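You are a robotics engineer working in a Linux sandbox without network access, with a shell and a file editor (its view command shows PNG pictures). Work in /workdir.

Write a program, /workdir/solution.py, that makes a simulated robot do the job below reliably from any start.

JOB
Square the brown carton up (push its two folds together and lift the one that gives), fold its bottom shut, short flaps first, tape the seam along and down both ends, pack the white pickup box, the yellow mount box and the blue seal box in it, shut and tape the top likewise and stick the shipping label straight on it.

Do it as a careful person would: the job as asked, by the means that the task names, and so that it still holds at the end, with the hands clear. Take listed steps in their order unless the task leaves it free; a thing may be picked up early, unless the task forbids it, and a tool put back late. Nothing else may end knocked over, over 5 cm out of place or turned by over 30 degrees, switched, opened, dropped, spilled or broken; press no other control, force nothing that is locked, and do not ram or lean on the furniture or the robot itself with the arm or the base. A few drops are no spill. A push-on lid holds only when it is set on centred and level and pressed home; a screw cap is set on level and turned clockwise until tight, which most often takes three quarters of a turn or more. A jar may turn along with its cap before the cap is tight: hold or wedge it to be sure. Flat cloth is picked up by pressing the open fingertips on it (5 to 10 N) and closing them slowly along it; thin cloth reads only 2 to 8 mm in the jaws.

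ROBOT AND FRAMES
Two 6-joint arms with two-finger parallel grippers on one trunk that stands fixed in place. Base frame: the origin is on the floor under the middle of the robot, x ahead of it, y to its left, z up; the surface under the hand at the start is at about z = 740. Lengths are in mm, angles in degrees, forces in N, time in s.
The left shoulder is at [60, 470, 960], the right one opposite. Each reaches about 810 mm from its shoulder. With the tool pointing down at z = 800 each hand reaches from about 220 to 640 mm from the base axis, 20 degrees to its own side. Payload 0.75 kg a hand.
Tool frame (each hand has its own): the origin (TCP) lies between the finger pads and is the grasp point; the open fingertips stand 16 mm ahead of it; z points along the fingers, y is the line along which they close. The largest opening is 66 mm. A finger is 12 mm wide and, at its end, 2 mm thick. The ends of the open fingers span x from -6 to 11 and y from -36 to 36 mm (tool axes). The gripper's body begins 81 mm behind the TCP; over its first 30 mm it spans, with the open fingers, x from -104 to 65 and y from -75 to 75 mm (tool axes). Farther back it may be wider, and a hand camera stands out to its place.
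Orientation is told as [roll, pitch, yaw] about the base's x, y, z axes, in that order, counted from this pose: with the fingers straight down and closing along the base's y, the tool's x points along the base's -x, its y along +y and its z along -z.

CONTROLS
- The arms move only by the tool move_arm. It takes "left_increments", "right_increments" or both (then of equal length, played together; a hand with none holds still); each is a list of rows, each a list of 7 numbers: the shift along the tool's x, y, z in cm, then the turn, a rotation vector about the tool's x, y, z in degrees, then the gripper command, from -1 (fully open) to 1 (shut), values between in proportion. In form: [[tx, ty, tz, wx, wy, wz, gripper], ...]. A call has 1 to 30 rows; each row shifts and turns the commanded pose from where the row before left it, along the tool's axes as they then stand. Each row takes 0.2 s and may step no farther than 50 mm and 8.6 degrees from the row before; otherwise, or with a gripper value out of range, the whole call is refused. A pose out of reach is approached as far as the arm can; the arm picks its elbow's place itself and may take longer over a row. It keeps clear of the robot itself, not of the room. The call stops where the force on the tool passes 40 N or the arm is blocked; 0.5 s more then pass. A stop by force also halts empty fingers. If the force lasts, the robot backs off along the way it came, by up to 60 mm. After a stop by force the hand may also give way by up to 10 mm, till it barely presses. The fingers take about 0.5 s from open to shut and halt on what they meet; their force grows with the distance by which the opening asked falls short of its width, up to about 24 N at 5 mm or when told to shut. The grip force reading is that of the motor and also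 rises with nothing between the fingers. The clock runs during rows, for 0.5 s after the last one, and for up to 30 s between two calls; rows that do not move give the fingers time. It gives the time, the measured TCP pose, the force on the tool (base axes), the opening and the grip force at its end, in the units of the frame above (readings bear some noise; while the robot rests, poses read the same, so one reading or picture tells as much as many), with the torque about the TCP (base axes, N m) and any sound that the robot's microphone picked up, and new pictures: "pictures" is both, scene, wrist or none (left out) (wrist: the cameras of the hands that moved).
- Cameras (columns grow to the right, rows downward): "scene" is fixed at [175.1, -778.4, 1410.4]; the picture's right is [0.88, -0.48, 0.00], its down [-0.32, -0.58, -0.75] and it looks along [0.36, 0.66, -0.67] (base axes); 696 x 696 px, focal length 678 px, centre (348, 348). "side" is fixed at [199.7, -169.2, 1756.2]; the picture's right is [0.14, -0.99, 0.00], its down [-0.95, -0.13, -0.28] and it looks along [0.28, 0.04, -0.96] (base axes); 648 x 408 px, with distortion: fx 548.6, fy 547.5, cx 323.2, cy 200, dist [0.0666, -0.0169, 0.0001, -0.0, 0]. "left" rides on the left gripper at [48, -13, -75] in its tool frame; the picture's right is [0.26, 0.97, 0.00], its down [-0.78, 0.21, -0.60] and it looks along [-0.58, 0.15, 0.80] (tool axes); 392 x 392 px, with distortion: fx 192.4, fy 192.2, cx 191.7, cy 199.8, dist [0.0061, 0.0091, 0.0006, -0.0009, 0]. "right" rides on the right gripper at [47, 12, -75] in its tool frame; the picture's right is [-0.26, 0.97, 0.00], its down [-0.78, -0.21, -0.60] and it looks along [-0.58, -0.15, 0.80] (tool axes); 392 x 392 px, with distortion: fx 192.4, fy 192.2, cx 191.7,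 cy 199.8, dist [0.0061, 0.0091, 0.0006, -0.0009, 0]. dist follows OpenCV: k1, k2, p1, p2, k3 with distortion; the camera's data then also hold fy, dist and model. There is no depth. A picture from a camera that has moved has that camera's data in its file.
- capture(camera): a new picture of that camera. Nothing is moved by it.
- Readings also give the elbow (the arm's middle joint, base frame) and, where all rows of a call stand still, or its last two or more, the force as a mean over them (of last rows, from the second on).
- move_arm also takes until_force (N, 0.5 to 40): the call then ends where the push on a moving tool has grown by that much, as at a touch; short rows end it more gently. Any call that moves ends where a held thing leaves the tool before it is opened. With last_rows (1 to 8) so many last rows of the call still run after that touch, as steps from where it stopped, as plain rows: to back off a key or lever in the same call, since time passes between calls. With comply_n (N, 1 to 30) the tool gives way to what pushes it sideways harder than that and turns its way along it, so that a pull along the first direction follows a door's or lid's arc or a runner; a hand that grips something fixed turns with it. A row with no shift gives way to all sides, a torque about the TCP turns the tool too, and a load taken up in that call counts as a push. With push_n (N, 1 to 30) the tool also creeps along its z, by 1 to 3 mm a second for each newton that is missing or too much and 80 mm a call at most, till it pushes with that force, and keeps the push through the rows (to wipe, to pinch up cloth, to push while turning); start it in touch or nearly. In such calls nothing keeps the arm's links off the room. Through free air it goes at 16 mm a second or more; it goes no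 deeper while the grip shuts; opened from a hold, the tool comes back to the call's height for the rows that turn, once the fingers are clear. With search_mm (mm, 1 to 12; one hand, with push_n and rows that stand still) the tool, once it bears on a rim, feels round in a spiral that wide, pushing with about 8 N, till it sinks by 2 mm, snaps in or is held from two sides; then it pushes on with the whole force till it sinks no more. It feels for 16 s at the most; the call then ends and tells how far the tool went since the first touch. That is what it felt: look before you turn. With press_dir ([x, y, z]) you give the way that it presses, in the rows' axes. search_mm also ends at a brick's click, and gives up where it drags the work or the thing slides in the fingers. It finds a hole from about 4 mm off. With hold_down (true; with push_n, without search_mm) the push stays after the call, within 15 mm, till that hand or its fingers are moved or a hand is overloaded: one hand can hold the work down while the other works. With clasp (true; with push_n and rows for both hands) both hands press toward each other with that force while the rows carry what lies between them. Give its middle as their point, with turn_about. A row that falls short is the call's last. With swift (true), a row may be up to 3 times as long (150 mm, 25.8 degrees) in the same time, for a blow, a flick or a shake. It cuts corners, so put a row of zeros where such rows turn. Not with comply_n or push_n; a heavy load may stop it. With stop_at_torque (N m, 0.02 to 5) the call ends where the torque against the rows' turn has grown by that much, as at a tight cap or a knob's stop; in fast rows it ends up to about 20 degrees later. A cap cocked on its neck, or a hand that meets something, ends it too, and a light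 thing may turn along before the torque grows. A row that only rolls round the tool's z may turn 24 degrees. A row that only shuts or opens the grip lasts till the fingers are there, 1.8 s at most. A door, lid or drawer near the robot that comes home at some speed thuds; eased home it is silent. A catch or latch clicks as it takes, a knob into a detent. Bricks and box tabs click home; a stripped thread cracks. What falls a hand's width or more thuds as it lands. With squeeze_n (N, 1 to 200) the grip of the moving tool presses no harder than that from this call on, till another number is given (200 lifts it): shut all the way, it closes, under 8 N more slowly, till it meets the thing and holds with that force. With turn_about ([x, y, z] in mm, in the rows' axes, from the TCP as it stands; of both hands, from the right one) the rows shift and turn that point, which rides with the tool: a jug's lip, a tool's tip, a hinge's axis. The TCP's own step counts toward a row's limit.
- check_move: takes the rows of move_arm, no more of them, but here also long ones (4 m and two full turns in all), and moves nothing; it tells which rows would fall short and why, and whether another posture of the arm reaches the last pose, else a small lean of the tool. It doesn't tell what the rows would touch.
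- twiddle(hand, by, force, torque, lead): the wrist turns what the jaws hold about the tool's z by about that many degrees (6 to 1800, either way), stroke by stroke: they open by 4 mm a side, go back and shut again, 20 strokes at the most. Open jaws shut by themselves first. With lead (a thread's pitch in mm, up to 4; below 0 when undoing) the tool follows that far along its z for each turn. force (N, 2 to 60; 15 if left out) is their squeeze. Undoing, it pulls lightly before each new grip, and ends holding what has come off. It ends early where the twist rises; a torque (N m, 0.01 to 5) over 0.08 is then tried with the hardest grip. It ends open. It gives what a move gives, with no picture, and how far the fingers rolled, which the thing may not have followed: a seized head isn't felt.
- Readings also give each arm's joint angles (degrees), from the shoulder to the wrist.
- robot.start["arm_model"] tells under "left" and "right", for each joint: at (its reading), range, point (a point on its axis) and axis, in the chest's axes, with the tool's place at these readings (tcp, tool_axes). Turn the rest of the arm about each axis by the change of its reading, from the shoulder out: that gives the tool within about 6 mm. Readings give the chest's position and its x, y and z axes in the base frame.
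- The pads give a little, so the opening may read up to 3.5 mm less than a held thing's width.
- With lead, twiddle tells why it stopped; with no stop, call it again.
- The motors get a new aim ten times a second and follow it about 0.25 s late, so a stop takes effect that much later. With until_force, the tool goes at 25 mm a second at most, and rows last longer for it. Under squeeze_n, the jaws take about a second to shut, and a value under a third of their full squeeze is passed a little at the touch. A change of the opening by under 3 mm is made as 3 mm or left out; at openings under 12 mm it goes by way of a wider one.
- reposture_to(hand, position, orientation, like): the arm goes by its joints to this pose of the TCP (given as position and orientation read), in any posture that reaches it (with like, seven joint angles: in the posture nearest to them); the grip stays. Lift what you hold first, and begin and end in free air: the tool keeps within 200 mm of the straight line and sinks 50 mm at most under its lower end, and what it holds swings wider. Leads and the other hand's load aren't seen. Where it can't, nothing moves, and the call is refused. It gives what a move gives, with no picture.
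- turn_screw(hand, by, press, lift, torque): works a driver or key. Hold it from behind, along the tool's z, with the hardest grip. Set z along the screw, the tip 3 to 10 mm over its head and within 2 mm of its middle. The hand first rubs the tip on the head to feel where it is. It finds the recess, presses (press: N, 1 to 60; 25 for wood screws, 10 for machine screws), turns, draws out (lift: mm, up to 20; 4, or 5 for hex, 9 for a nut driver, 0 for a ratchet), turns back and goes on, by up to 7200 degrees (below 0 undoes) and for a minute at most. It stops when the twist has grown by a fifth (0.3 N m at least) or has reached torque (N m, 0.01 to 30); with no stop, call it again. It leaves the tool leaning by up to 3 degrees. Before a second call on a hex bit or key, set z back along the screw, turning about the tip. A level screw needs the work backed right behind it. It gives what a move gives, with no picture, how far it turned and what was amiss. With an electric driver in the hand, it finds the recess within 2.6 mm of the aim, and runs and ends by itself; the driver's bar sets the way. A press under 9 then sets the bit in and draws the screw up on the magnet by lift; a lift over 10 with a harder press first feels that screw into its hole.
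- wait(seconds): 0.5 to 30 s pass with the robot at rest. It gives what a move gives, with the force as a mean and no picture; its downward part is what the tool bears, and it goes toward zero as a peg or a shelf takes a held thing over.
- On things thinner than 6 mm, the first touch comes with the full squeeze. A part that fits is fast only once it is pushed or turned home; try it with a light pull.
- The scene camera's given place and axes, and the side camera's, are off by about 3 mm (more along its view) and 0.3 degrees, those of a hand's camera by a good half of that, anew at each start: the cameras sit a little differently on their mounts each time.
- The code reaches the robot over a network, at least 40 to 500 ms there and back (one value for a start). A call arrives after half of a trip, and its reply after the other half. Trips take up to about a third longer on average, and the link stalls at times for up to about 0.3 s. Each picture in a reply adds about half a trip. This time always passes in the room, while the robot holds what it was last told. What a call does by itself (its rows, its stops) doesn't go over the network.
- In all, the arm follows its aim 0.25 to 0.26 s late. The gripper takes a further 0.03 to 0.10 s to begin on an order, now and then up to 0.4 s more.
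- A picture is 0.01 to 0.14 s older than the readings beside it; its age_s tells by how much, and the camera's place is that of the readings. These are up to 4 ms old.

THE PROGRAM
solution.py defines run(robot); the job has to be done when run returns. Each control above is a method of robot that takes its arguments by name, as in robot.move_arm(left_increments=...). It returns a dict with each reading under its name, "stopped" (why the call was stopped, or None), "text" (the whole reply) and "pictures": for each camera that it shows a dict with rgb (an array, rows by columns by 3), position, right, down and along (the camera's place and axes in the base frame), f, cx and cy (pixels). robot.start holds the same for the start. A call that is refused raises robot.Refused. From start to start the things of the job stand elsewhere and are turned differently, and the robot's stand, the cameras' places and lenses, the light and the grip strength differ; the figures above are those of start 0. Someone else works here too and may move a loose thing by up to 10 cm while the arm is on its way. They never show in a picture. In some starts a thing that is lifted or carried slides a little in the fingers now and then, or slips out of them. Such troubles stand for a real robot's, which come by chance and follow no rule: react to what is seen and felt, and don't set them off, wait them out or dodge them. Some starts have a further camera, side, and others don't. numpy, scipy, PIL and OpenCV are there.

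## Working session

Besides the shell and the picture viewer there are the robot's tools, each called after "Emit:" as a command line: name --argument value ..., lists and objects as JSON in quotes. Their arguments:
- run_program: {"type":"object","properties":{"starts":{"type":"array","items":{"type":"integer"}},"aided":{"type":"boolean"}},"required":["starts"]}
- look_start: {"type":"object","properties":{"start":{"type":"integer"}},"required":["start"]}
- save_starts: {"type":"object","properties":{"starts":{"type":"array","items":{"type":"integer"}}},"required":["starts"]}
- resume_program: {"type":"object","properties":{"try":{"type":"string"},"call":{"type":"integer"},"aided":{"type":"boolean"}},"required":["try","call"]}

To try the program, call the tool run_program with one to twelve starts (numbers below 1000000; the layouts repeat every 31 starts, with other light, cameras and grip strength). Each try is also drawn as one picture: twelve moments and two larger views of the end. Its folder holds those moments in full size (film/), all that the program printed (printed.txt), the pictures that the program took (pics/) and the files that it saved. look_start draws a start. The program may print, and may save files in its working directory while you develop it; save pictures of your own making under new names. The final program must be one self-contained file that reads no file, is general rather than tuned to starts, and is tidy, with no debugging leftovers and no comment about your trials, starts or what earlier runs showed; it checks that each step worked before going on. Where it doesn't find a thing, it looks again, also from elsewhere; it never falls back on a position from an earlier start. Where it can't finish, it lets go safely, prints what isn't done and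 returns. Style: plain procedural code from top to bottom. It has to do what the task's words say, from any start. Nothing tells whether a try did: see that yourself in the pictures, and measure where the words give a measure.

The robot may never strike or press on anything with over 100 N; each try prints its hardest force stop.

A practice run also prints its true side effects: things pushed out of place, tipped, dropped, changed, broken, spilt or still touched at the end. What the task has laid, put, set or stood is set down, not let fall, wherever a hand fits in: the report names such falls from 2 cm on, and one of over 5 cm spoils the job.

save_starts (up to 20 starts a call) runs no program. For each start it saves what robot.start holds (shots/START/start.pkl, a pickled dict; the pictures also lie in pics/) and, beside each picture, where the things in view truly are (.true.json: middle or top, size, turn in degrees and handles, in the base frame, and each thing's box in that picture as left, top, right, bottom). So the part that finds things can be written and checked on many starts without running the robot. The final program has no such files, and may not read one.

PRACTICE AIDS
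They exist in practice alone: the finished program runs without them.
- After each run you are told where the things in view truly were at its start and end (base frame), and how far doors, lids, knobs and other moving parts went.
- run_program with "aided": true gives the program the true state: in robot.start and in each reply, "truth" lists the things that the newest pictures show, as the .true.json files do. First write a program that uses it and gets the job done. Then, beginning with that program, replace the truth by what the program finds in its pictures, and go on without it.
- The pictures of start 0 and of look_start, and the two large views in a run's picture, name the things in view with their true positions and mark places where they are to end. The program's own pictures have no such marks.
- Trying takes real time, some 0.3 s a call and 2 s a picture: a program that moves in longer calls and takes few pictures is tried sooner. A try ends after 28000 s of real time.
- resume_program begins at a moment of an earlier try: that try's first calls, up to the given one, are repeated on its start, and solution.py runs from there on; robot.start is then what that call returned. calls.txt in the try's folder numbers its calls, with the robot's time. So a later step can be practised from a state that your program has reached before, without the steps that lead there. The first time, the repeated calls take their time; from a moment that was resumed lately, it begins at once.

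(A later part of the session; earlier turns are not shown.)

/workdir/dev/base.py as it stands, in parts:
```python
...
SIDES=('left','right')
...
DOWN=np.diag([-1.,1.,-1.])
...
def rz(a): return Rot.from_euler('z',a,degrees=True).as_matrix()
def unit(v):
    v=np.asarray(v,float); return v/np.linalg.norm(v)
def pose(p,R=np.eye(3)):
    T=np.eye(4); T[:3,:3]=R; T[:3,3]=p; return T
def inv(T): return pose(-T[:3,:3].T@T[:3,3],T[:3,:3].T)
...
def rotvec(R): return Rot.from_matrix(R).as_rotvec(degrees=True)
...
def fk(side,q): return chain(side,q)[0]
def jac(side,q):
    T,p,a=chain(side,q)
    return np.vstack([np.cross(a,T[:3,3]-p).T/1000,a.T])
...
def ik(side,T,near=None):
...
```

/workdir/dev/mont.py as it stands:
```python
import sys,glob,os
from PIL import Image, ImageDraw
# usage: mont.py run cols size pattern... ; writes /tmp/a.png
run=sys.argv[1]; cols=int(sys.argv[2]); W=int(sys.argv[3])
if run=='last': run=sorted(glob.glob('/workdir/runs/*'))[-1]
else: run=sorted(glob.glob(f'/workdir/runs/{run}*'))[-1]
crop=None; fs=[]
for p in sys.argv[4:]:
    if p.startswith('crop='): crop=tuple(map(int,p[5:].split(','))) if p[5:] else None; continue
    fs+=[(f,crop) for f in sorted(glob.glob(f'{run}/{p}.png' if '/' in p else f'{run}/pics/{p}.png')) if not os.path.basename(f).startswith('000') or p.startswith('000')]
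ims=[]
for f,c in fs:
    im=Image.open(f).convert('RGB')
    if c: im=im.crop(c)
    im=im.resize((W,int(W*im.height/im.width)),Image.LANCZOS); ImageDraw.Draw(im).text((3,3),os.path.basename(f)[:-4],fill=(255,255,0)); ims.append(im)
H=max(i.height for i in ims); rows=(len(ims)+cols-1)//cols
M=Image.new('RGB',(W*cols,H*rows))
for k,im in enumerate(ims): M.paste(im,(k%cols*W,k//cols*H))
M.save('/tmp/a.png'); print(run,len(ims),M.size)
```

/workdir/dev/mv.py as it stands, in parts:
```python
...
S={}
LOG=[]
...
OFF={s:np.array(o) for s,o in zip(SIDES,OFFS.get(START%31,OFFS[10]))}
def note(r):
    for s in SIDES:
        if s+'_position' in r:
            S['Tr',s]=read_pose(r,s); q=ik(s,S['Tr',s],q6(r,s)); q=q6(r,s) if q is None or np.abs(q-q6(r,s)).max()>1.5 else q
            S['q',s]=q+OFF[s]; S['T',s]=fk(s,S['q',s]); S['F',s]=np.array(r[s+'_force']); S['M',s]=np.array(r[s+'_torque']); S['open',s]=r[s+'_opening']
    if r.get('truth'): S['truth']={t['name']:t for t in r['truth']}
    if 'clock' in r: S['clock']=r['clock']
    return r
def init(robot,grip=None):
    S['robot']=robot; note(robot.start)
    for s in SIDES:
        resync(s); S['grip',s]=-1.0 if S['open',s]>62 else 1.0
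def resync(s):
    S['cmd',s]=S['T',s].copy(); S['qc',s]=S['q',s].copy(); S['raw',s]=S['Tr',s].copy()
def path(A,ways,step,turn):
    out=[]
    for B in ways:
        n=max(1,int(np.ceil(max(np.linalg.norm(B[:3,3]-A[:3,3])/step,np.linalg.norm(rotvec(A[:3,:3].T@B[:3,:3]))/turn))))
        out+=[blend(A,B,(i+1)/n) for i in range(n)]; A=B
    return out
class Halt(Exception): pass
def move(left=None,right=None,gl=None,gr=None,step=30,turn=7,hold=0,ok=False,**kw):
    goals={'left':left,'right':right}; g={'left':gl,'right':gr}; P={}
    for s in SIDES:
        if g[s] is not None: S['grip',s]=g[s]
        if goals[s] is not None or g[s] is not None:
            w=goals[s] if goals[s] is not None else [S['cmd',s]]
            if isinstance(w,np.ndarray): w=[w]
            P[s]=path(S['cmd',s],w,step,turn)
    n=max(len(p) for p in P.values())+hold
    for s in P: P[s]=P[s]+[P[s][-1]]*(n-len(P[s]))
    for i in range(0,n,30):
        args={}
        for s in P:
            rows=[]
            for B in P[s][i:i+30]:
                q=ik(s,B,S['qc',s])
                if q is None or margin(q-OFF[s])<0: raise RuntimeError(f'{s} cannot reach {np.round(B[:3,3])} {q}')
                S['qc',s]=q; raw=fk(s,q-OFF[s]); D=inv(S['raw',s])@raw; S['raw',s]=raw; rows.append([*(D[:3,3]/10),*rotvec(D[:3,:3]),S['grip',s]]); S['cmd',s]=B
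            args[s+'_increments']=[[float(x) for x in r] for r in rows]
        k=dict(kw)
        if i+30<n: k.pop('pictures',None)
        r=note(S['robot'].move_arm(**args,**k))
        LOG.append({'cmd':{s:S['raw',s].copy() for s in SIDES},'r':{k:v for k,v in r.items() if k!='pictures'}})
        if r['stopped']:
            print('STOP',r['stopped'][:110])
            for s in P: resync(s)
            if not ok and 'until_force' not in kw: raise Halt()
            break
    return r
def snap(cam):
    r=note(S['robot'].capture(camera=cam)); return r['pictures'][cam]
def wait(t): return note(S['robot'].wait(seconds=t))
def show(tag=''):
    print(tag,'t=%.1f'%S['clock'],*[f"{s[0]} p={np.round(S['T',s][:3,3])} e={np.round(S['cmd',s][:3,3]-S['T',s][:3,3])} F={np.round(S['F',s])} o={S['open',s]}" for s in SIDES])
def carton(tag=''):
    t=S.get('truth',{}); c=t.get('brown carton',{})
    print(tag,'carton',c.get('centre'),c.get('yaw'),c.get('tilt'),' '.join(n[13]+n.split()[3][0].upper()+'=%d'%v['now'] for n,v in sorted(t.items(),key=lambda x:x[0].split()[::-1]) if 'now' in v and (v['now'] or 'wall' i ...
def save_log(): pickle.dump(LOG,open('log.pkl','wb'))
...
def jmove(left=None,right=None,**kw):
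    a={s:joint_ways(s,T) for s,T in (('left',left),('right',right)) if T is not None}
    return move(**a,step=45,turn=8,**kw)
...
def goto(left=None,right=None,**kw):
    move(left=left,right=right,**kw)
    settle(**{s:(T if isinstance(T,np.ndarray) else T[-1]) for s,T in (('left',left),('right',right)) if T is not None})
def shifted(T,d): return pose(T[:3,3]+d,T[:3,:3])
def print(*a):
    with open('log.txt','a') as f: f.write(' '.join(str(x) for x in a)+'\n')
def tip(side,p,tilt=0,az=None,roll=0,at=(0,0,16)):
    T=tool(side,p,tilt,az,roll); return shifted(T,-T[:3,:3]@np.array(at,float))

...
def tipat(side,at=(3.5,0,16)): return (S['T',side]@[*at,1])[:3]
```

```bash
cd /workdir; dev/l; python dev/mont.py last 3 392 '*_left' 
```

```text
/workdir/runs/014_start10
 t=6.8 l p=[ 283. -125.  792.] e=[-3. -1. -3.] F=[-4. 19.  3.] o=65.9 r p=[ 407. -378.  789.] e=[-2. -3. -4.] F=[-3. -0.  4.] o=65.9
 t=9.4 l p=[ 286. -123.  775.] e=[ 1.  2. -3.] F=[-3. 15.  3.] o=65.9 r p=[ 407. -379.  788.] e=[-2. -3. -3.] F=[-2.  1.  3.] o=65.9
[ 122.97625042 -126.67833086    7.96199613    1.        ]
down t=10.9 l p=[ 291. -128.  772.] e=[  1.   4. -11.] F=[-3. 10.  9.] o=65.9 r p=[ 406. -377.  779.] e=[ 1. -1. -4.] F=[-7.  1.  5.] o=65.9
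[ 128.70606615 -121.51058386    4.84644183    1.        ]
in t=13.3 l p=[ 291. -129.  772.] e=[  0.   4. -11.] F=[-3.  8.  9.] o=65.8 r p=[ 411. -355.  778.] e=[-6. 11. -1.] F=[ 5. -9.  1.] o=65.7
 carton None None None bW=177 lW=2 rW=2 back [399.0, -260.0, 751.0]
up t=14.5 l p=[ 291. -129.  772.] e=[  0.   4. -11.] F=[-4. 10.  9.] o=65.8 r p=[ 408. -346.  784.] e=[-3.  2.  4.] F=[  9.  -3. -10.] o=65.9
 carton None None None bW=174 lW=5 rW=5 back [399.0, -259.0, 761.0]
up t=16.0 l p=[ 291. -129.  773.] e=[  0.   4. -11.] F=[-4. 17.  8.] o=65.7 r p=[ 407. -345.  797.] e=[-3.  1.  6.] F=[  9.  -1. -13.] o=65.9
 carton [391.0, -110.0, 745.0] -87.0 2 bW=170 lW=9 rW=9 back [399.0, -258.0, 774.0]
up t=17.7 l p=[ 291. -130.  777.] e=[  0.   6. -15.] F=[-4.  9. 14.] o=64.4 r p=[ 406. -345.  814.] e=[-2.  1.  8.] F=[  9.  -1. -14.] o=65.9
 carton [390.0, -110.0, 763.0] -86.0 8 fB=0 lB=0 bW=173 lW=6 rW=6 back [397.0, -259.0, 789.0]
up t=19.8 l p=[ 291. -132.  784.] e=[ -0.   8. -22.] F=[-5. 12. 15.] o=63.8 r p=[ 405. -346.  839.] e=[-0.  2.  9.] F=[ 10.  -1. -16.] o=65.9
 carton [389.0, -111.0, 781.0] -86.0 15 fB=1 lB=0 bW=176 lW=3 rW=3 back [395.0, -259.0, 808.0]
/workdir/runs/014_start10 7 (1176, 1176)
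```

View /tmp/a.png

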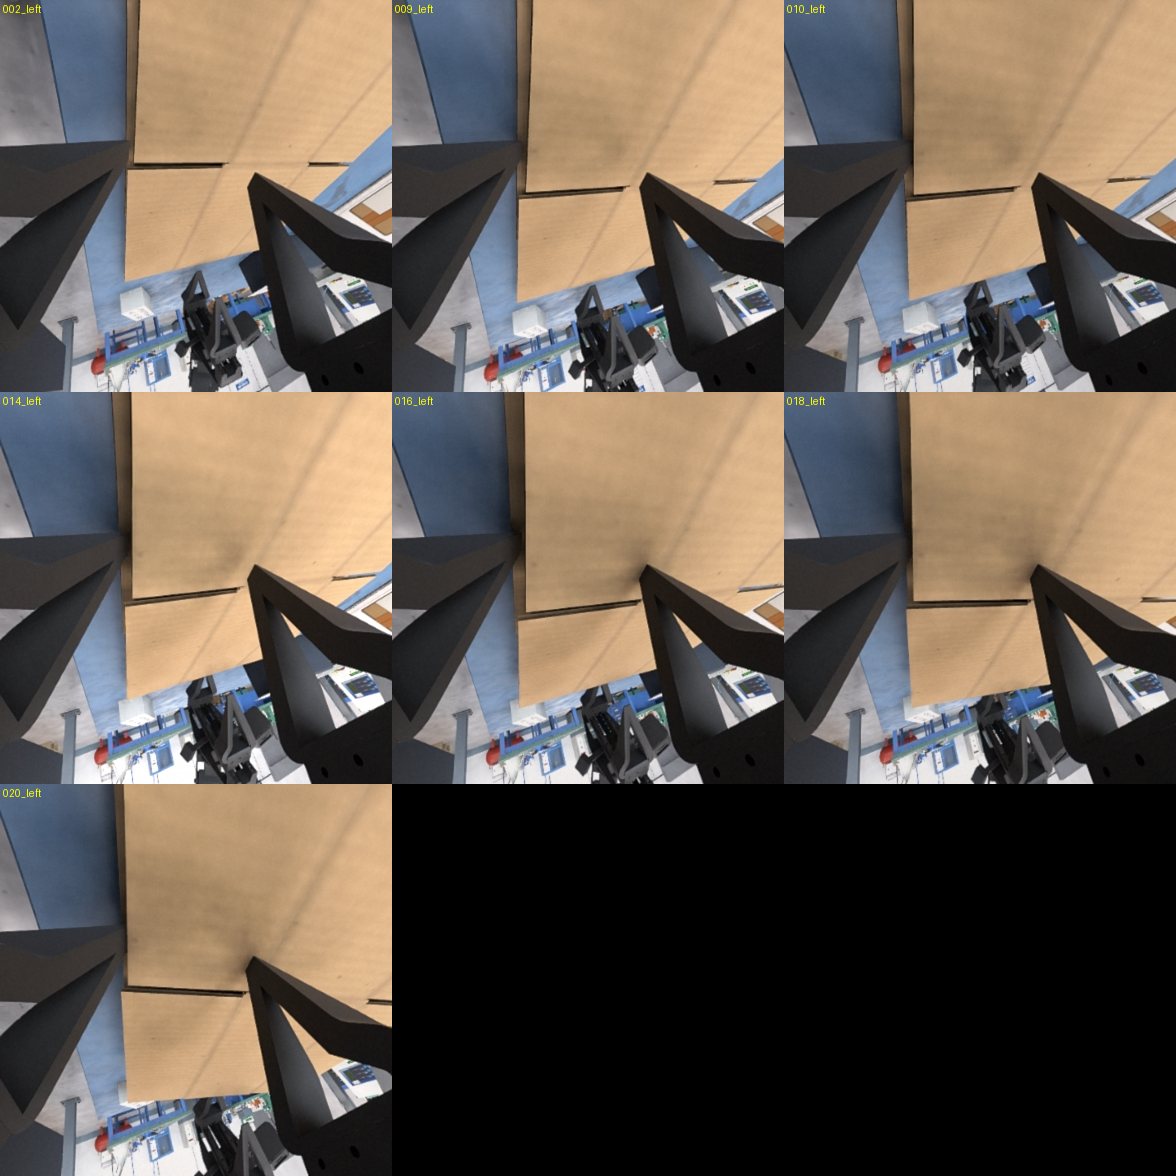

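```bash
cd /workdir; cat runs/014_start10/calls.txt
```

```text
1 3.8 s move_arm
2 5.1 s move_arm
3 6.0 s move_arm
4 6.8 s move_arm
5 7.9 s move_arm
6 8.7 s move_arm
7 9.4 s move_arm
8 9.5 s capture
9 10.9 s move_arm
10 13.3 s move_arm
11 14.5 s move_arm
12 14.6 s capture
13 16.0 s move_arm
14 16.1 s capture
15 17.7 s move_arm
16 17.8 s capture
17 19.8 s move_arm
18 19.9 s capture
```

```bash
cd /workdir; python - <<'E'
s=open('dev/mv.py').read()
s=s.replace("""    S['robot']=robot; note(robot.start)
    for s in SIDES:
        resync(s); S['grip',s]=-1.0 if S['open',s]>62 else 1.0
""","""    S['robot']=robot; note(robot.start)
    if any(('T',s) not in S for s in SIDES): note(robot.wait(seconds=0.5))
    for s in SIDES:
        resync(s); S['grip',s]=-1.0 if S['open',s]>62 else 1.0
    if S.get('resume'):
        import glob
        L=pickle.load(open(sorted(glob.glob(f"/workdir/runs/{S['resume']}*"))[-1]+'/log.pkl','rb')); t=robot.start.get('clock',S['clock']-0.5)
        LOG.extend(l for l in L if l['r']['clock']<=t+0.05); l=LOG[-1]
        if not l['r']['stopped']:
            for s in SIDES:
                S['raw',s]=l['cmd'][s].copy(); S['qc',s]=ik(s,S['raw',s],S['q',s])+OFF[s]; S['cmd',s]=fk(s,S['qc',s])
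        for s in SIDES: S['grip',s]=l.get('grip',{}).get(s,S['grip',s])
""")
s=s.replace("LOG.append({'cmd':{s:S['raw',s].copy() for s in SIDES},","LOG.append({'cmd':{s:S['raw',s].copy() for s in SIDES},'grip':{s:S['grip',s] for s in SIDES},")
open('dev/mv.py','w').write(s)
E
cat > solution.py <<'E'
import sys; sys.path.insert(0,'/workdir/dev')
from mv import *
S['resume']='014'
@guard
def run(robot):
    yaw=-86.6; C=pose([382.2,3.3,740],rz(yaw)); W=lambda u,v,z:(C@[u,v,z,1])[:3]; D=lambda *a:C[:3,:3]@a
    R=lambda u,z,t=55:tip('right',W(u-3,-2,z),t,yaw+180,90,at=(3.5,-35,16))
    L=lambda u,z,t=25:tip('left',W(u-11,0,z),t,yaw,0,at=(9.5,0,16))
    show(); T=S['cmd','left']
    move(left=[shifted(T,D(0,-12,16)),shifted(T,D(0,-20,80))],step=8,pictures='scene'); carton('released')
    wait(3); snap('scene'); carton('3s')
    move(left=L(-20,80),gl=1); goto(left=L(-8,10)); move(left=L(-8,-4),step=5); move(left=L(4,-4),step=3,pictures='scene'); show('stop'); carton()
    move(right=R(358,10),step=4,pictures='scene'); show('lower'); carton()
    move(right=R(400,0),step=6,pictures='scene'); show('out'); carton()
    wait(3); snap('scene'); carton('3s')
E
python dev/dry.py 014 -1
```

```text
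DRY ok 17 s
```

Emit:
resume_program --try "014_start10" --call 14 --aided true

```text
start 10: the program ran to its end; ended at 24 s after 6 calls; force stops 1, the hardest at 42 N; side effects: pack carton left bottom is still touched; picture: runs/015_start10/film.png
truly, at the start (base frame, mm): white pickup box middle [309.0, -508.0, 757.0], turned -71.0 degrees; brown carton inside top [344.0, -109.0, 818.0], turned -87.0 degrees; yellow mount box middle [366.0, 218.0, 760.0], turned 34.0 degrees; blue seal box middle [341.0, 96.0, 755.0], turned -35.0 degrees; shipping label middle [568.0, -398.0, 815.0], turned -95.0 degrees; brown carton left bottom flap middle [302.0, -76.0, 748.0], turned to 0.0 degrees (shut 90.0, open 0.0); brown carton left wall middle [387.0, -72.0, 748.0], turned to 2.0 degrees (shut 90.0, open 0.0); brown carton front bottom flap middle [300.0, -111.0, 742.0], turned to 0.0 degrees (shut 90.0, open 0.0); brown carton left top flap middle [471.0, -67.0, 748.0], turned to 0.0 degrees (shut 90.0, open 0.0); brown carton front top flap middle [477.0, -102.0, 742.0], turned to 0.0 degrees (shut 90.0, open 0.0); brown carton back wall middle [396.0, -256.0, 751.0], turned to 178.0 degrees (shut 90.0, open 0.0); brown carton back bottom flap middle [307.0, -261.0, 751.0], turned to 0.0 degrees (shut 90.0, open 0.0); brown carton back top flap middle [484.0, -252.0, 751.0], turned to 0.0 degrees (shut 90.0, open 0.0); label feeder middle [594.0, -400.0, 777.0], turned -95.0 degrees; red tape gun middle [549.0, 230.0, 769.0], turned -78.0 degrees
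truly, at the end (base frame, mm): brown carton middle [496.0, -26.0, 742.0], turned -103.0 degrees; white pickup box middle [309.0, -508.0, 757.0], turned -71.0 degrees; brown carton inside top [453.0, -16.0, 818.0], turned -103.0 degrees; yellow mount box middle [366.0, 218.0, 760.0], turned 34.0 degrees; blue seal box middle [355.0, 135.0, 755.0], turned 13.0 degrees; shipping label middle [568.0, -398.0, 815.0], turned -95.0 degrees; brown carton left bottom flap middle [434.0, 26.0, 776.0], turned to -47.3 degrees (shut 90.0, open 0.0); brown carton front bottom flap middle [410.0, -6.0, 742.0], turned to 0.2 degrees (shut 90.0, open 0.0); brown carton left wall middle [504.0, 8.0, 748.0], turned to 2.0 degrees (shut 90.0, open 0.0); brown carton back bottom flap middle [376.0, -152.0, 751.0], turned to 0.2 degrees (shut 90.0, open 0.0); brown carton right wall middle [455.0, -206.0, 744.0], turned to 2.0 degrees (shut 90.0, open 0.0); brown carton right bottom flap middle [372.0, -187.0, 744.0], turned to -0.0 degrees (shut 90.0, open 0.0); brown carton back wall middle [463.0, -172.0, 751.0], turned to 178.0 degrees (shut 90.0, open 0.0); brown carton right top flap middle [537.0, -225.0, 745.0], turned to 0.2 degrees (shut 90.0, open 0.0); brown carton left top flap middle [587.0, -11.0, 748.0], turned to 0.1 degrees (shut 90.0, open 0.0); brown carton front top flap middle [583.0, -46.0, 742.0], turned to 0.0 degrees (shut 90.0, open 0.0)
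truly, parts that move: brown carton left bottom flap turns from 90 (shut) to 0 (open) degrees: 0 at the start, -47.3 to 0 on the way, -47.3 at the end; brown carton left wall turns from 90 (shut) to 0 (open) degrees: 2 at the start, 2 to 9.7 on the way, 2 at the end; brown carton front bottom flap turns from 90 (shut) to 0 (open) degrees: 0 at the start, 0 to 0.2 on the way, 0.2 at the end; brown carton left top flap turns from 90 (shut) to 0 (open) degrees: 0 at the start, 0 to 0.1 on the way, 0.1 at the end; brown carton front top flap turns from 90 (shut) to 0 (open) degrees: 0 at the start, 0 to 0 on the way, 0 at the end; brown carton back wall turns from 90 (shut) to 0 (open) degrees: 178 at the start, 170.3 to 178 on the way, 178 at the end; brown carton back bottom flap turns from 90 (shut) to 0 (open) degrees: 0 at the start, 0 to 0.2 on the way, 0.2 at the end; brown carton back top flap turns from 90 (shut) to 0 (open) degrees: 0 at the start, 0 to 0.2 on the way, 0.2 at the end
```

```bash
cd /workdir; dev/l
```

```text
/workdir/runs/015_start10
 t=16.1 l p=[ 291. -129.  773.] e=[  0.   4. -11.] F=[-6. 18.  8.] o=65.7 r p=[ 407. -345.  797.] e=[-3.  1.  5.] F=[  9.  -1. -12.] o=65.9
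released carton [391.0, -110.0, 745.0] -87.0 2 fB=0 bW=170 lW=9 back [399.0, -258.0, 775.0]
3s carton [391.0, -110.0, 746.0] -87.0 2 fB=0 bW=170 lW=9 back [399.0, -258.0, 775.0]
STOP stopped in row 3 (left hand): the force on the tool passed its limit at 42 N (the readings are from after the 
halt t=23.6 l p=[401. -13. 804.] e=[0. 0. 0.] F=[ 8. -8.  4.] o=16.5 r p=[ 405. -342.  799.] e=[-1. -2.  4.] F=[ 2. -1. -3.] o=65.9
```

```bash
cd /workdir; cat runs/015_start10/calls.txt | tail -8; python - <<'E'
import pickle,numpy as np
for l in pickle.load(open('/workdir/runs/015_start10/log.pkl','rb'))[-5:]:
    r=l['r']; print(r['clock'],r.get('left_position'),r.get('left_orientation'),r.get('left_opening'),l['cmd']['left'][:3,3].round(),r['stopped'])
E
python dev/mont.py last 3 400 '*_scene'
```

```text
13 16.0 s move_arm
14 16.1 s capture
15 16.9 s move_arm
16 20.5 s wait
17 20.6 s capture
18 22.6 s move_arm
19 23.6 s move_arm
20 23.7 s capture
14.5 [284.9, -141.0, 775.6] [25.4, -11.6, -93.8] 65.8 [ 285. -137.  764.] None
16.0 [285.0, -141.2, 775.8] [25.4, -11.6, -93.8] 65.7 [ 285. -137.  764.] None
16.9 [285.0, -141.1, 775.8] [25.4, -11.5, -93.8] 65.7 [ 266. -138.  845.] None
22.6 [384.2, -15.1, 793.6] [8.8, -28.2, -98.7] 24.1 [381.  22. 838.] None
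23.6 [399.9, -23.6, 803.7] [12.4, -29.9, -101.2] 16.5 [381.  10. 767.] stopped in row 3 (left hand): the force on the tool passed its limit at 42 N (the readings are from after the stop); the commanded pose is now the measured one
/workdir/runs/015_start10 3 (1200, 400)
```

View /workdir/runs/015_start10/film.png

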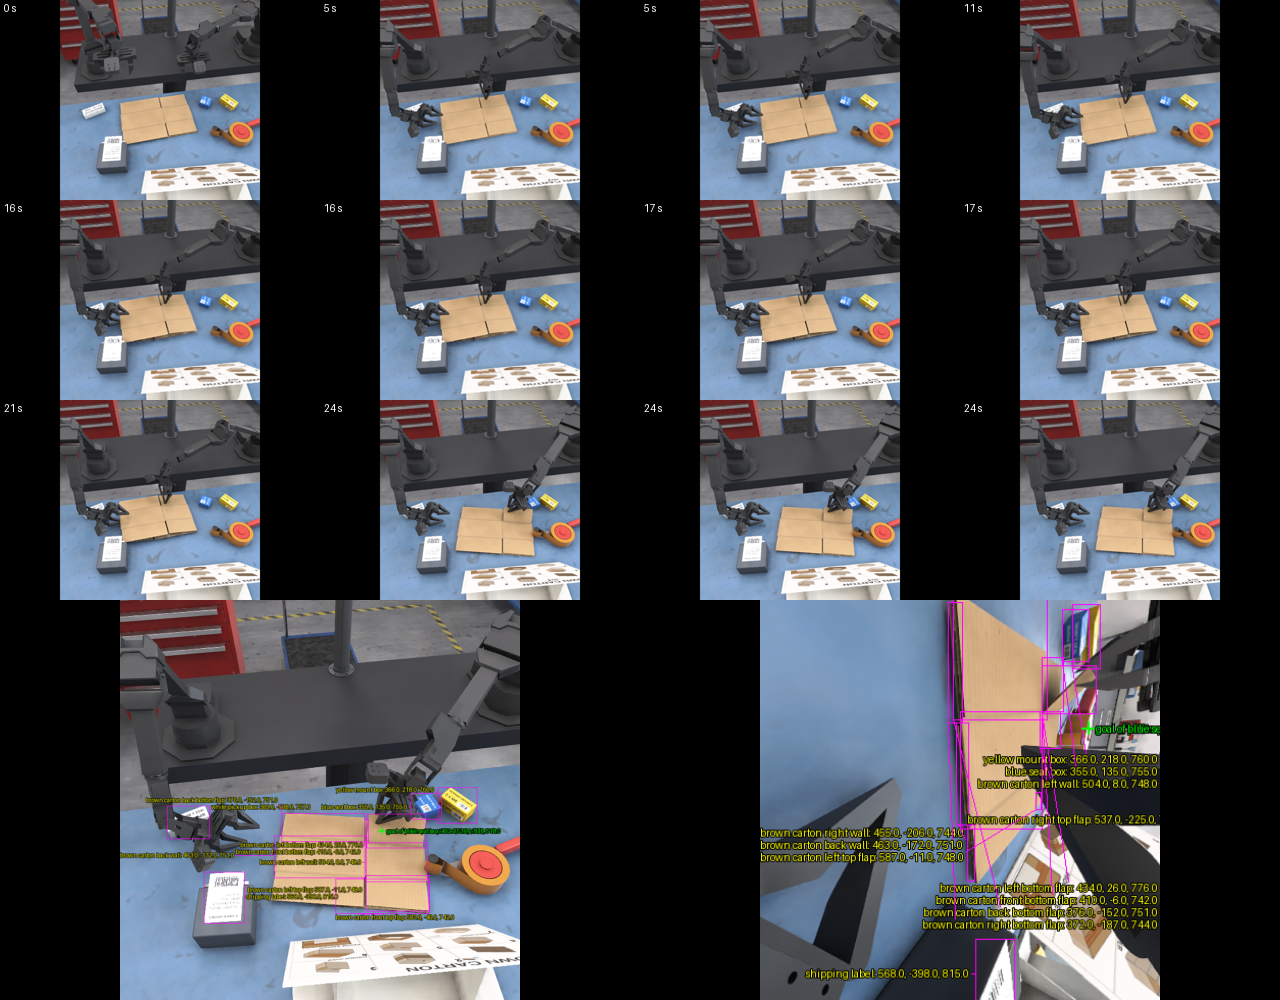

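```bash
cd /workdir; python - <<'E'
import pickle,numpy as np
L=pickle.load(open('/workdir/runs/015_start10/log.pkl','rb'))
print(L[-3]['r']['text'][:1500]); print([k for k in L[-3]['r']]); print('-----'); print(L[-2]['r']['text'][:600]); print('----'); print(L[-4]['r']['text'][:300])
E
```

```text
clock: 16.9
left_position: [285.0, -141.1, 775.8]
left_orientation: [25.4, -11.5, -93.8]
left_force: [-2.5, 9.8, 6.1]
left_torque: [-0.15, -0.06, -0.19]
left_opening: 65.7
left_gripper_force: 0.1
left_joint angles: [76.0, 65.3, 0.0, 39.9, -24.5, 58.5, -5.2]
left_elbow: [132.0, 181.0, 1031.0]
left hand out of reach, approached as far as the arm can: row 1 (row 1: the arm would meet the robot's body; short by 4.0 mm and 0.0 degrees)
right_position: [400.0, -343.3, 798.4]
right_orientation: [55.7, -0.1, 6.8]
right_force: [8.3, -2.0, -11.2]
right_torque: [-0.09, -0.17, -0.12]
right_opening: 65.9
right_gripper_force: 0.0
right_joint angles: [-5.9, 34.3, 0.0, 117.2, 62.0, 65.9, -59.4]
right_elbow: [277.0, -492.0, 1174.0]
left joints allow a turn about the tool's z of: [0.0, 0.0]
chest position: [-0.3, 0.1, 959.9]
chest axes: [[1.0, 0.0, 0.0], [0.0, 1.0, 0.0], [0.0, 0.0, 1.0]]
['stopped', 'text', 'clock', 'left_position', 'left_orientation', 'left_force', 'left_torque', 'left_opening', 'left_gripper_force', 'left_joint angles', 'left_elbow', 'left hand out of reach, approached as far as the arm can', 'right_position', 'right_orientation', 'right_force', 'right_torque', 'right_opening', 'right_gripper_force', 'right_joint angles', 'right_elbow', "left joints allow a turn about the tool's z of", 'chest position', 'chest axes', 'truth']
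-----
clock: 22.6
left_position: [384.2, -15.1, 793.6]
left_orientation: [8.8, -28.2, -98.7]
left_force: [1.5, -12.2, 15.8]
left_torque: [-0.05, -1.16, -0.2]
left_opening: 24.1
left_gripper_force: 33.0
left_joint angles: [51.6, 43.2, 0.0, 81.4, 26.6, 32.0, -64.8]
left_elbow: [215.0, 275.1, 1138.0]
right_position: [398.3, -340.7, 799.5]
right_orientation: [55.7, 0.2, 7.2]
right_force: [5.9, 0.0, -8.3]
right_torque: [-0.2, -0.11, -0.03]
right_opening: 65.9
right_gripper_force: 0.0
right_joint angles: [-5.5, 34.1, 0.0, 117.3, 61.9, 66.0, -59.0]
right_elbow: [276.1, -491.0, 1175.0]
left joints allow a t
----
clock: 16.0
left_position: [285.0, -141.2, 775.8]
left_orientation: [25.4, -11.6, -93.8]
left_force: [-4.0, 17.4, 8.3]
left_torque: [-0.11, -0.04, -0.09]
left_opening: 65.7
left_gripper_force: 0.1
left_joint angles: [76.0, 65.3, 0.0, 39.9, -24.6, 58.4, -5.2]
left_elbow: [131.9, 180.9, 1031.1]
right_
```

```bash
cd /workdir
python - <<'E'
s=open('dev/mv.py').read()
s=s.replace("""        if r['stopped']:
            print('STOP',r['stopped'][:110])""","""        for key in r:
            if 'out of reach' in key: r['stopped']=LOG[-1]['r']['stopped']=key[:5]+str(r[key])
        if r['stopped']:
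            print('STOP',r['stopped'][:110])""")
open('dev/mv.py','w').write(s)
E
cat > solution.py <<'E'
import sys; sys.path.insert(0,'/workdir/dev')
from mv import *
import mv
@guard
def run(robot):
    for s in SIDES: mv.OFF[s][:]=0
    note(robot.start); [resync(s) for s in SIDES]
    def probe(side,ways):
        A=S['raw',side]; rows=[]
        for B in ways:
            D=inv(A)@B; rows.append([float(x) for x in [*(D[:3,3]/10),*rotvec(D[:3,:3]),-1]]); A=B
        r=robot.check_move(**{side+'_increments':rows}); return r['text']
    print(probe('left',[pose([400,150,900],DOWN)]))
    for y in (200,):
      for z in (780,820,860,900,940,1000):
        print(y,z,probe('left',[pose([400,y,z],DOWN@rz(90)),pose([300,y,z],DOWN@rz(90)),pose([100,y,z],DOWN@rz(90))]))
    for y in (0,100,300,470,600):
        print(y,probe('left',[pose([400,y,780],DOWN@rz(90)),pose([300,y,780],DOWN@rz(90)),pose([100,y,780],DOWN@rz(90))]))
    for x in (150,100):
        print(x,probe('left',[pose([400,200,1000],DOWN),pose([x,200,1000],DOWN),pose([x,200,800],DOWN)]))
    print(robot.start['arm_model']['left'])
E
```

```text
(no output)
```

Emit:
run_program --starts '[10]' --aided true

```text
start 10: the program ran to its end; ended at 1 s after 14 calls; force stops 0; side effects: none; picture: runs/016_start10/film.png
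truly, at the start (base frame, mm): white pickup box middle [309.0, -508.0, 757.0], turned -71.0 degrees; brown carton inside top [344.0, -109.0, 818.0], turned -87.0 degrees; yellow mount box middle [366.0, 218.0, 760.0], turned 34.0 degrees; blue seal box middle [341.0, 96.0, 755.0], turned -35.0 degrees; shipping label middle [568.0, -398.0, 815.0], turned -95.0 degrees; brown carton left bottom flap middle [302.0, -76.0, 748.0], turned to 0.0 degrees (shut 90.0, open 0.0); brown carton left wall middle [387.0, -72.0, 748.0], turned to 2.0 degrees (shut 90.0, open 0.0); brown carton front bottom flap middle [300.0, -111.0, 742.0], turned to 0.0 degrees (shut 90.0, open 0.0); brown carton left top flap middle [471.0, -67.0, 748.0], turned to 0.0 degrees (shut 90.0, open 0.0); brown carton front top flap middle [477.0, -102.0, 742.0], turned to 0.0 degrees (shut 90.0, open 0.0); brown carton back wall middle [396.0, -256.0, 751.0], turned to 178.0 degrees (shut 90.0, open 0.0); brown carton back bottom flap middle [307.0, -261.0, 751.0], turned to 0.0 degrees (shut 90.0, open 0.0); brown carton back top flap middle [484.0, -252.0, 751.0], turned to 0.0 degrees (shut 90.0, open 0.0); label feeder middle [594.0, -400.0, 777.0], turned -95.0 degrees; red tape gun middle [549.0, 230.0, 769.0], turned -78.0 degrees
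truly, at the end (base frame, mm): white pickup box middle [309.0, -508.0, 757.0], turned -71.0 degrees; brown carton inside top [344.0, -109.0, 818.0], turned -87.0 degrees; yellow mount box middle [366.0, 218.0, 760.0], turned 34.0 degrees; blue seal box middle [341.0, 96.0, 755.0], turned -35.0 degrees; shipping label middle [568.0, -398.0, 815.0], turned -95.0 degrees; brown carton left bottom flap middle [302.0, -76.0, 748.0], turned to 0.0 degrees (shut 90.0, open 0.0); brown carton left wall middle [387.0, -72.0, 748.0], turned to 2.0 degrees (shut 90.0, open 0.0); brown carton front bottom flap middle [300.0, -111.0, 742.0], turned to 0.0 degrees (shut 90.0, open 0.0); brown carton left top flap middle [471.0, -67.0, 748.0], turned to 0.0 degrees (shut 90.0, open 0.0); brown carton front top flap middle [477.0, -102.0, 742.0], turned to 0.0 degrees (shut 90.0, open 0.0); brown carton back wall middle [396.0, -256.0, 751.0], turned to 178.0 degrees (shut 90.0, open 0.0); brown carton back bottom flap middle [307.0, -261.0, 751.0], turned to 0.0 degrees (shut 90.0, open 0.0); brown carton back top flap middle [484.0, -252.0, 751.0], turned to 0.0 degrees (shut 90.0, open 0.0); label feeder middle [594.0, -400.0, 777.0], turned -95.0 degrees; red tape gun middle [549.0, 230.0, 769.0], turned -78.0 degrees
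truly, parts that move: brown carton left bottom flap turns from 90 (shut) to 0 (open) degrees: 0 at the start, 0 to 0 on the way, 0 at the end; brown carton left wall turns from 90 (shut) to 0 (open) degrees: 2 at the start, 2 to 2 on the way, 2 at the end; brown carton front bottom flap turns from 90 (shut) to 0 (open) degrees: 0 at the start, 0 to 0 on the way, 0 at the end; brown carton left top flap turns from 90 (shut) to 0 (open) degrees: 0 at the start, 0 to 0 on the way, 0 at the end; brown carton front top flap turns from 90 (shut) to 0 (open) degrees: 0 at the start, 0 to 0 on the way, 0 at the end; brown carton back wall turns from 90 (shut) to 0 (open) degrees: 178 at the start, 178 to 178 on the way, 178 at the end; brown carton back bottom flap turns from 90 (shut) to 0 (open) degrees: 0 at the start, 0 to 0 on the way, 0 at the end; brown carton back top flap turns from 90 (shut) to 0 (open) degrees: 0 at the start, 0 to 0 on the way, 0 at the end
```

```bash
cd /workdir; dev/l 420
```

```text
/workdir/runs/016_start10
every row is in reach
200 780 left hand would fall short: row 3 (row 3: the arm would meet the robot's body; short by 135.0 mm and 0.0 degrees; no clear posture reaches the last pose from here)
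200 820 left hand would fall short: row 3 (row 3: the arm would meet the robot's body; short by 122.0 mm and 0.0 degrees; no clear posture reaches the last pose from here)
200 860 every row is in reach
200 900 every row is in reach
200 940 every row is in reach
200 1000 every row is in reach
0 left hand would fall short: row 3 (row 3: the arm would meet the robot's body; short by 135.0 mm and 0.0 degrees; no clear posture reaches the last pose from here)
100 left hand would fall short: row 3 (row 3: the arm would meet the robot's body; short by 135.0 mm and 0.0 degrees; no clear posture reaches the last pose from here)
300 left hand would fall short: row 3 (row 3: the arm would meet the robot's body; short by 137.0 mm and 0.0 degrees; no clear posture reaches the last pose from here)
470 left hand would fall short: row 3 (row 3: the arm would meet the robot's body; short by 144.0 mm and 0.0 degrees; no clear posture reaches the last pose from here)
600 left hand would fall short: row 3 (row 3: the arm would meet the robot's body; short by 134.0 mm and 0.0 degrees; no clear posture reaches the last pose from here)
150 left hand would fall short: row 3 (row 3: the arm would meet the robot's body; short by 48.0 mm and 0.0 degrees; no clear posture reaches the last pose from here)
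100 left hand would fall short: row 3 (row 3: the arm would meet the robot's body; short by 48.0 mm and 0.0 degrees; no clear posture reaches the last pose from here)
{'at': [64.37, 37.42, 0.0, 55.39, 0.16, 88.21, 64.04], 'range': [[-175.0, 175.0], [-104.0, 70.0], [0.0, 0.0], [2.0, 178.0], [-175.0, 175.0], [-105.0, 126.0], [-175.0, 175.0]], 'point': [[60.0, 470.0, -48.1], [60.0, 470.0, 0.0], [60.0, 470.0, 0.0], [159.3, 263.0, 202.1], [245.7, 82.9, 192.3], [288.9, -7.2, 187.4], [287.9, -5.6, 82.6]], 'axis': [[0.0, 0.0, -1.0], [0.9016, 0.4326, 0.0], [0.0, 0.0, 0.0], [0.9016, 0.4326,
```

```bash
cd /workdir
cat > solution.py <<'E'
import sys; sys.path.insert(0,'/workdir/dev')
from mv import *
S['resume']='014'
@guard
def run(robot):
    yaw=-86.6; C=pose([382.2,3.3,740],rz(yaw)); W=lambda u,v,z:(C@[u,v,z,1])[:3]; D=lambda *a:C[:3,:3]@a
    R=lambda u,z,t=55:tip('right',W(u-3,-2,z),t,yaw+180,90,at=(3.5,-35,16))
    L=lambda u,z,t=25:tip('left',W(u-11,0,z),t,yaw,0,at=(9.5,0,16))
    show(); T=S['cmd','left']
    move(left=[shifted(T,D(0,0,24)),shifted(T,D(0,-8,40)),shifted(T,D(0,-14,100))],step=8,pictures='scene'); show(); carton('released')
    wait(3); snap('scene'); carton('3s')
    move(left=L(-20,100)); move(gl=1); goto(left=L(-8,10)); move(left=L(-8,-4),step=5); move(left=L(4,-4),step=3,pictures='scene'); show('stop'); carton()
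    move(right=R(358,10),step=4,pictures='scene'); show('lower'); carton()
    move(right=R(400,0),step=6,pictures='scene'); show('out'); carton()
    wait(3); snap('scene'); carton('3s')
E
python dev/dry.py 014 -1
```

```text
DRY ok 19 s
```

Emit:
resume_program --try "014_start10" --call 14 --aided true

```text
start 10: the program ran to its end; ended at 38 s after 13 calls; force stops 0; side effects: pack carton right is still touched; picture: runs/017_start10/film.png
truly, at the start (base frame, mm): white pickup box middle [309.0, -508.0, 757.0], turned -71.0 degrees; brown carton inside top [344.0, -109.0, 818.0], turned -87.0 degrees; yellow mount box middle [366.0, 218.0, 760.0], turned 34.0 degrees; blue seal box middle [341.0, 96.0, 755.0], turned -35.0 degrees; shipping label middle [568.0, -398.0, 815.0], turned -95.0 degrees; brown carton left bottom flap middle [302.0, -76.0, 748.0], turned to 0.0 degrees (shut 90.0, open 0.0); brown carton left wall middle [387.0, -72.0, 748.0], turned to 2.0 degrees (shut 90.0, open 0.0); brown carton front bottom flap middle [300.0, -111.0, 742.0], turned to 0.0 degrees (shut 90.0, open 0.0); brown carton left top flap middle [471.0, -67.0, 748.0], turned to 0.0 degrees (shut 90.0, open 0.0); brown carton front top flap middle [477.0, -102.0, 742.0], turned to 0.0 degrees (shut 90.0, open 0.0); brown carton back wall middle [396.0, -256.0, 751.0], turned to 178.0 degrees (shut 90.0, open 0.0); brown carton back bottom flap middle [307.0, -261.0, 751.0], turned to 0.0 degrees (shut 90.0, open 0.0); brown carton back top flap middle [484.0, -252.0, 751.0], turned to 0.0 degrees (shut 90.0, open 0.0); label feeder middle [594.0, -400.0, 777.0], turned -95.0 degrees; red tape gun middle [549.0, 230.0, 769.0], turned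 -78.0 degrees
truly, at the end (base frame, mm): brown carton middle [391.0, -142.0, 742.0], turned -87.0 degrees; white pickup box middle [309.0, -508.0, 757.0], turned -71.0 degrees; brown carton inside top [347.0, -145.0, 819.0], turned -87.0 degrees; yellow mount box middle [366.0, 218.0, 760.0], turned 34.0 degrees; blue seal box middle [341.0, 96.0, 755.0], turned -35.0 degrees; shipping label middle [568.0, -398.0, 815.0], turned -95.0 degrees; brown carton right wall middle [401.0, -327.0, 747.0], turned to 3.6 degrees (shut 90.0, open 0.0); brown carton back wall middle [399.0, -292.0, 755.0], turned to 176.4 degrees (shut 90.0, open 0.0); brown carton right top flap middle [486.0, -323.0, 746.0], turned to -0.0 degrees (shut 90.0, open 0.0); brown carton right bottom flap middle [316.0, -332.0, 747.0], turned to -0.0 degrees (shut 90.0, open 0.0); brown carton left wall middle [389.0, -107.0, 750.0], turned to 3.6 degrees (shut 90.0, open 0.0); brown carton back top flap middle [488.0, -287.0, 755.0], turned to 0.0 degrees (shut 90.0, open 0.0); brown carton back bottom flap middle [310.0, -297.0, 755.0], turned to 0.0 degrees (shut 90.0, open 0.0); brown carton left top flap middle [474.0, -103.0, 750.0], turned to 0.0 degrees (shut 90.0, open 0.0); brown carton left bottom flap middle [305.0, -112.0, 750.0], turned to 0.0 degrees (shut 90.0, open 0.0); brown carton front top flap middle [480.0, -138.0, 742.0], turned to 0.0 degrees (shut 90.0, open 0.0)
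truly, parts that move: brown carton left bottom flap turns from 90 (shut) to 0 (open) degrees: 0 at the start, 0 to 0 on the way, 0 at the end; brown carton left wall turns from 90 (shut) to 0 (open) degrees: 2 at the start, 2 to 9.7 on the way, 3.6 at the end; brown carton front bottom flap turns from 90 (shut) to 0 (open) degrees: 0 at the start, -0.1 to 0 on the way, -0.1 at the end; brown carton left top flap turns from 90 (shut) to 0 (open) degrees: 0 at the start, 0 to 0 on the way, 0 at the end; brown carton front top flap turns from 90 (shut) to 0 (open) degrees: 0 at the start, 0 to 0 on the way, 0 at the end; brown carton back wall turns from 90 (shut) to 0 (open) degrees: 178 at the start, 170.3 to 178 on the way, 176.4 at the end; brown carton back bottom flap turns from 90 (shut) to 0 (open) degrees: 0 at the start, 0 to 0 on the way, 0 at the end; brown carton back top flap turns from 90 (shut) to 0 (open) degrees: 0 at the start, 0 to 0 on the way, 0 at the end
```

```bash
cd /workdir; dev/l
```

```text
/workdir/runs/017_start10
 t=16.1 l p=[ 291. -129.  773.] e=[  0.   4. -11.] F=[-4. 19.  8.] o=65.7 r p=[ 407. -345.  797.] e=[-3.  1.  6.] F=[  8.  -1. -11.] o=65.9
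 t=19.5 l p=[ 279. -121.  843.] e=[-1. -4. 18.] F=[ 1. -4. -6.] o=65.9 r p=[ 406. -343.  799.] e=[-1. -1.  4.] F=[ 8. -1. -8.] o=65.9
released carton [389.0, -104.0, 747.0] -87.0 2 fB=0 bW=175 lW=4 rW=4 back [397.0, -252.0, 769.0]
3s carton [389.0, -104.0, 747.0] -87.0 3 fB=0 bW=175 lW=4 rW=4 back [397.0, -252.0, 769.0]
stop t=31.0 l p=[384.  10. 758.] e=[-2. -2. -4.] F=[-7. 10.  4.] o=0.0 r p=[ 406. -343.  800.] e=[-1. -0.  3.] F=[ 4. -1. -6.] o=65.9
 carton [392.0, -111.0, 748.0] -87.0 3 bW=175 lW=4 rW=4 back [399.0, -260.0, 772.0]
lower t=32.4 l p=[384.  10. 758.] e=[-2. -2. -4.] F=[-6.  9.  5.] o=0.0 r p=[ 405. -344.  791.] e=[-1. -0. -3.] F=[-6. -1.  4.] o=65.9
 carton [390.0, -112.0, 746.0] -87.0 2 bW=175 lW=4 rW=4 back [397.0, -260.0, 766.0]
out t=34.6 l p=[383.   9. 758.] e=[-1. -1. -4.] F=[-6.  8.  4.] o=0.0 r p=[ 407. -382.  780.] e=[-0. -4. -2.] F=[-8.  3.  4.] o=65.9
 carton [391.0, -142.0, 742.0] -87.0 0 bW=176 lW=3 rW=3 back [399.0, -292.0, 755.0]
3s carton [391.0, -142.0, 742.0] -87.0 0 bW=176 lW=3 rW=3 back [399.0, -292.0, 755.0]
```

```bash
cd /workdir
python - <<'E'
s=open('dev/mv.py').read()
s=s.replace("'=%d'%v['now']","'=%.1f'%v['now']").replace("(v['now'] or 'wall' in n)","(abs(v['now'])>0.4 and 'wall' not in n or 'left wall' in n or 'right wall' in n)")
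s+='''
KJ=np.array([70,230,350,55,200,10.])
def loaded(side,T,F,at=(3.5,0,16)):
    """command that holds the tool at T while it pushes with F at the point at"""
    q=ik(side,T,S['qc',side]); F=np.array(F,float); M=np.cross(T[:3,:3]@np.array(at,float)/1000,F)
    return fk(side,q+np.degrees(jac(side,q).T@np.r_[F,M]/KJ))
BIAS=np.array([-2.,3.4,0])
def flat_frame():
    snap('scene'); t=S['truth']
    a=np.array(t['brown carton left wall']['pivot']); b=np.array(t['brown carton back wall']['pivot']); u=unit((b-a)*[1,1,0])
    p=a-150*u*np.cos(np.radians(t['brown carton left wall']['now']))+BIAS; p[2]=740; yaw=np.degrees(np.arctan2(u[1],u[0]))
    return pose(p,rz(yaw)),yaw
'''
open('dev/mv.py','w').write(s)
E
cat > solution.py <<'E'
import sys; sys.path.insert(0,'/workdir/dev')
from mv import *
@guard
def run(robot):
    for cfg in [((25,0,(9.5,0,16),11),(25,0,(9.5,0,16),11)),((50,90,(3.5,-2,16),3),(46,0,(9.5,0,16),8.5)),((22,90,(3.5,-2,16),4),(22,90,(3.5,-2,16),4))]:
        C,yaw=flat_frame(); W=lambda u,v,z:(C@[u,v,z,1])[:3]; U=C[:3,0]
        (tl,rl,al,dl),(tr,rr,ar,dr)=cfg; print('CFG',cfg)
        L=lambda u,z:tip('left',W(u-dl,0,z),tl,yaw,rl,at=al)
        R=lambda u,z:tip('right',W(u+dr,0,z),tr,yaw+180,rr,at=ar)
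        loc=lambda s,a:np.round((inv(C)@[*tipat(s,a),1])[:3],1)
        jmove(left=L(-15,90),right=R(385,90),gl=1,gr=1)
        goto(left=L(-8,12),right=R(380,12))
        move(left=L(-6,-3),right=R(378,-3),step=4); print('down',loc('left',al),loc('right',ar))
        for F in (4,10,16,22,27,31,35):
            r=move(left=loaded('left',L(0,-2),U*F),right=loaded('right',R(370,0),-U*F),step=6,pictures='scene',ok=True)
            print(F,loc('left',al),loc('right',ar),S['F','left'].round(),S['F','right'].round()); carton()
            if r['stopped'] or S['truth'].get('brown carton left wall',{}).get('now',0)>6: break
        if S['truth'].get('brown carton left wall',{}).get('now',0)>6: break
        move(left=L(-10,5),right=R(380,5),step=10); move(left=L(-15,90),right=R(385,90))
E
python dev/dry.py 10
```

```text
DRY ok 80 s
```

Emit:
run_program --starts '[10]' --aided true

```text
start 10: the program ran to its end; ended at 72 s after 44 calls; force stops 0; side effects: none; picture: runs/018_start10/film.png
truly, at the start (base frame, mm): white pickup box middle [309.0, -508.0, 757.0], turned -71.0 degrees; brown carton inside top [344.0, -109.0, 818.0], turned -87.0 degrees; yellow mount box middle [366.0, 218.0, 760.0], turned 34.0 degrees; blue seal box middle [341.0, 96.0, 755.0], turned -35.0 degrees; shipping label middle [568.0, -398.0, 815.0], turned -95.0 degrees; brown carton left bottom flap middle [302.0, -76.0, 748.0], turned to 0.0 degrees (shut 90.0, open 0.0); brown carton left wall middle [387.0, -72.0, 748.0], turned to 2.0 degrees (shut 90.0, open 0.0); brown carton front bottom flap middle [300.0, -111.0, 742.0], turned to 0.0 degrees (shut 90.0, open 0.0); brown carton left top flap middle [471.0, -67.0, 748.0], turned to 0.0 degrees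 (shut 90.0, open 0.0); brown carton front top flap middle [477.0, -102.0, 742.0], turned to 0.0 degrees (shut 90.0, open 0.0); brown carton back wall middle [396.0, -256.0, 751.0], turned to 178.0 degrees (shut 90.0, open 0.0); brown carton back bottom flap middle [307.0, -261.0, 751.0], turned to 0.0 degrees (shut 90.0, open 0.0); brown carton back top flap middle [484.0, -252.0, 751.0], turned to 0.0 degrees (shut 90.0, open 0.0); label feeder middle [594.0, -400.0, 777.0], turned -95.0 degrees; red tape gun middle [549.0, 230.0, 769.0], turned -78.0 degrees
truly, at the end (base frame, mm): white pickup box middle [309.0, -508.0, 757.0], turned -71.0 degrees; brown carton inside top [369.0, -20.0, 818.0], turned -97.0 degrees; yellow mount box middle [354.0, 213.0, 760.0], turned 32.0 degrees; blue seal box middle [342.0, 124.0, 755.0], turned -18.0 degrees; shipping label middle [568.0, -398.0, 815.0], turned -95.0 degrees; brown carton left wall middle [417.0, 9.0, 748.0], turned to 2.0 degrees (shut 90.0, open 0.0); brown carton right wall middle [392.0, -209.0, 744.0], turned to 2.0 degrees (shut 90.0, open 0.0); brown carton left bottom flap middle [333.0, 19.0, 748.0], turned to 0.0 degrees (shut 90.0, open 0.0); brown carton right bottom flap middle [308.0, -199.0, 744.0], turned to 0.0 degrees (shut 90.0, open 0.0); brown carton back wall middle [396.0, -174.0, 751.0], turned to 178.0 degrees (shut 90.0, open 0.0); brown carton left top flap middle [502.0, 0.0, 748.0], turned to 0.3 degrees (shut 90.0, open 0.0); brown carton front bottom flap middle [325.0, -15.0, 742.0], turned to 0.2 degrees (shut 90.0, open 0.0); brown carton back bottom flap middle [308.0, -164.0, 751.0], turned to 0.0 degrees (shut 90.0, open 0.0); red tape gun middle [548.0, 230.0, 769.0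], turned -79.0 degrees; brown carton back top flap middle [484.0, -185.0, 751.0], turned to 0.0 degrees (shut 90.0, open 0.0); brown carton front top flap middle [502.0, -36.0, 742.0], turned to 0.0 degrees (shut 90.0, open 0.0)
truly, parts that move: brown carton left bottom flap turns from 90 (shut) to 0 (open) degrees: 0 at the start, 0 to 0 on the way, 0 at the end; brown carton left wall turns from 90 (shut) to 0 (open) degrees: 2 at the start, 2 to 2 on the way, 2 at the end; brown carton front bottom flap turns from 90 (shut) to 0 (open) degrees: 0 at the start, 0 to 0.2 on the way, 0.2 at the end; brown carton left top flap turns from 90 (shut) to 0 (open) degrees: 0 at the start, 0 to 0.4 on the way, 0.3 at the end; brown carton front top flap turns from 90 (shut) to 0 (open) degrees: 0 at the start, 0 to 0 on the way, 0 at the end; brown carton back wall turns from 90 (shut) to 0 (open) degrees: 178 at the start, 178 to 178 on the way, 178 at the end; brown carton back bottom flap turns from 90 (shut) to 0 (open) degrees: 0 at the start, 0 to 0 on the way, 0 at the end; brown carton back top flap turns from 90 (shut) to 0 (open) degrees: 0 at the start, 0 to 0 on the way, 0 at the end
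```

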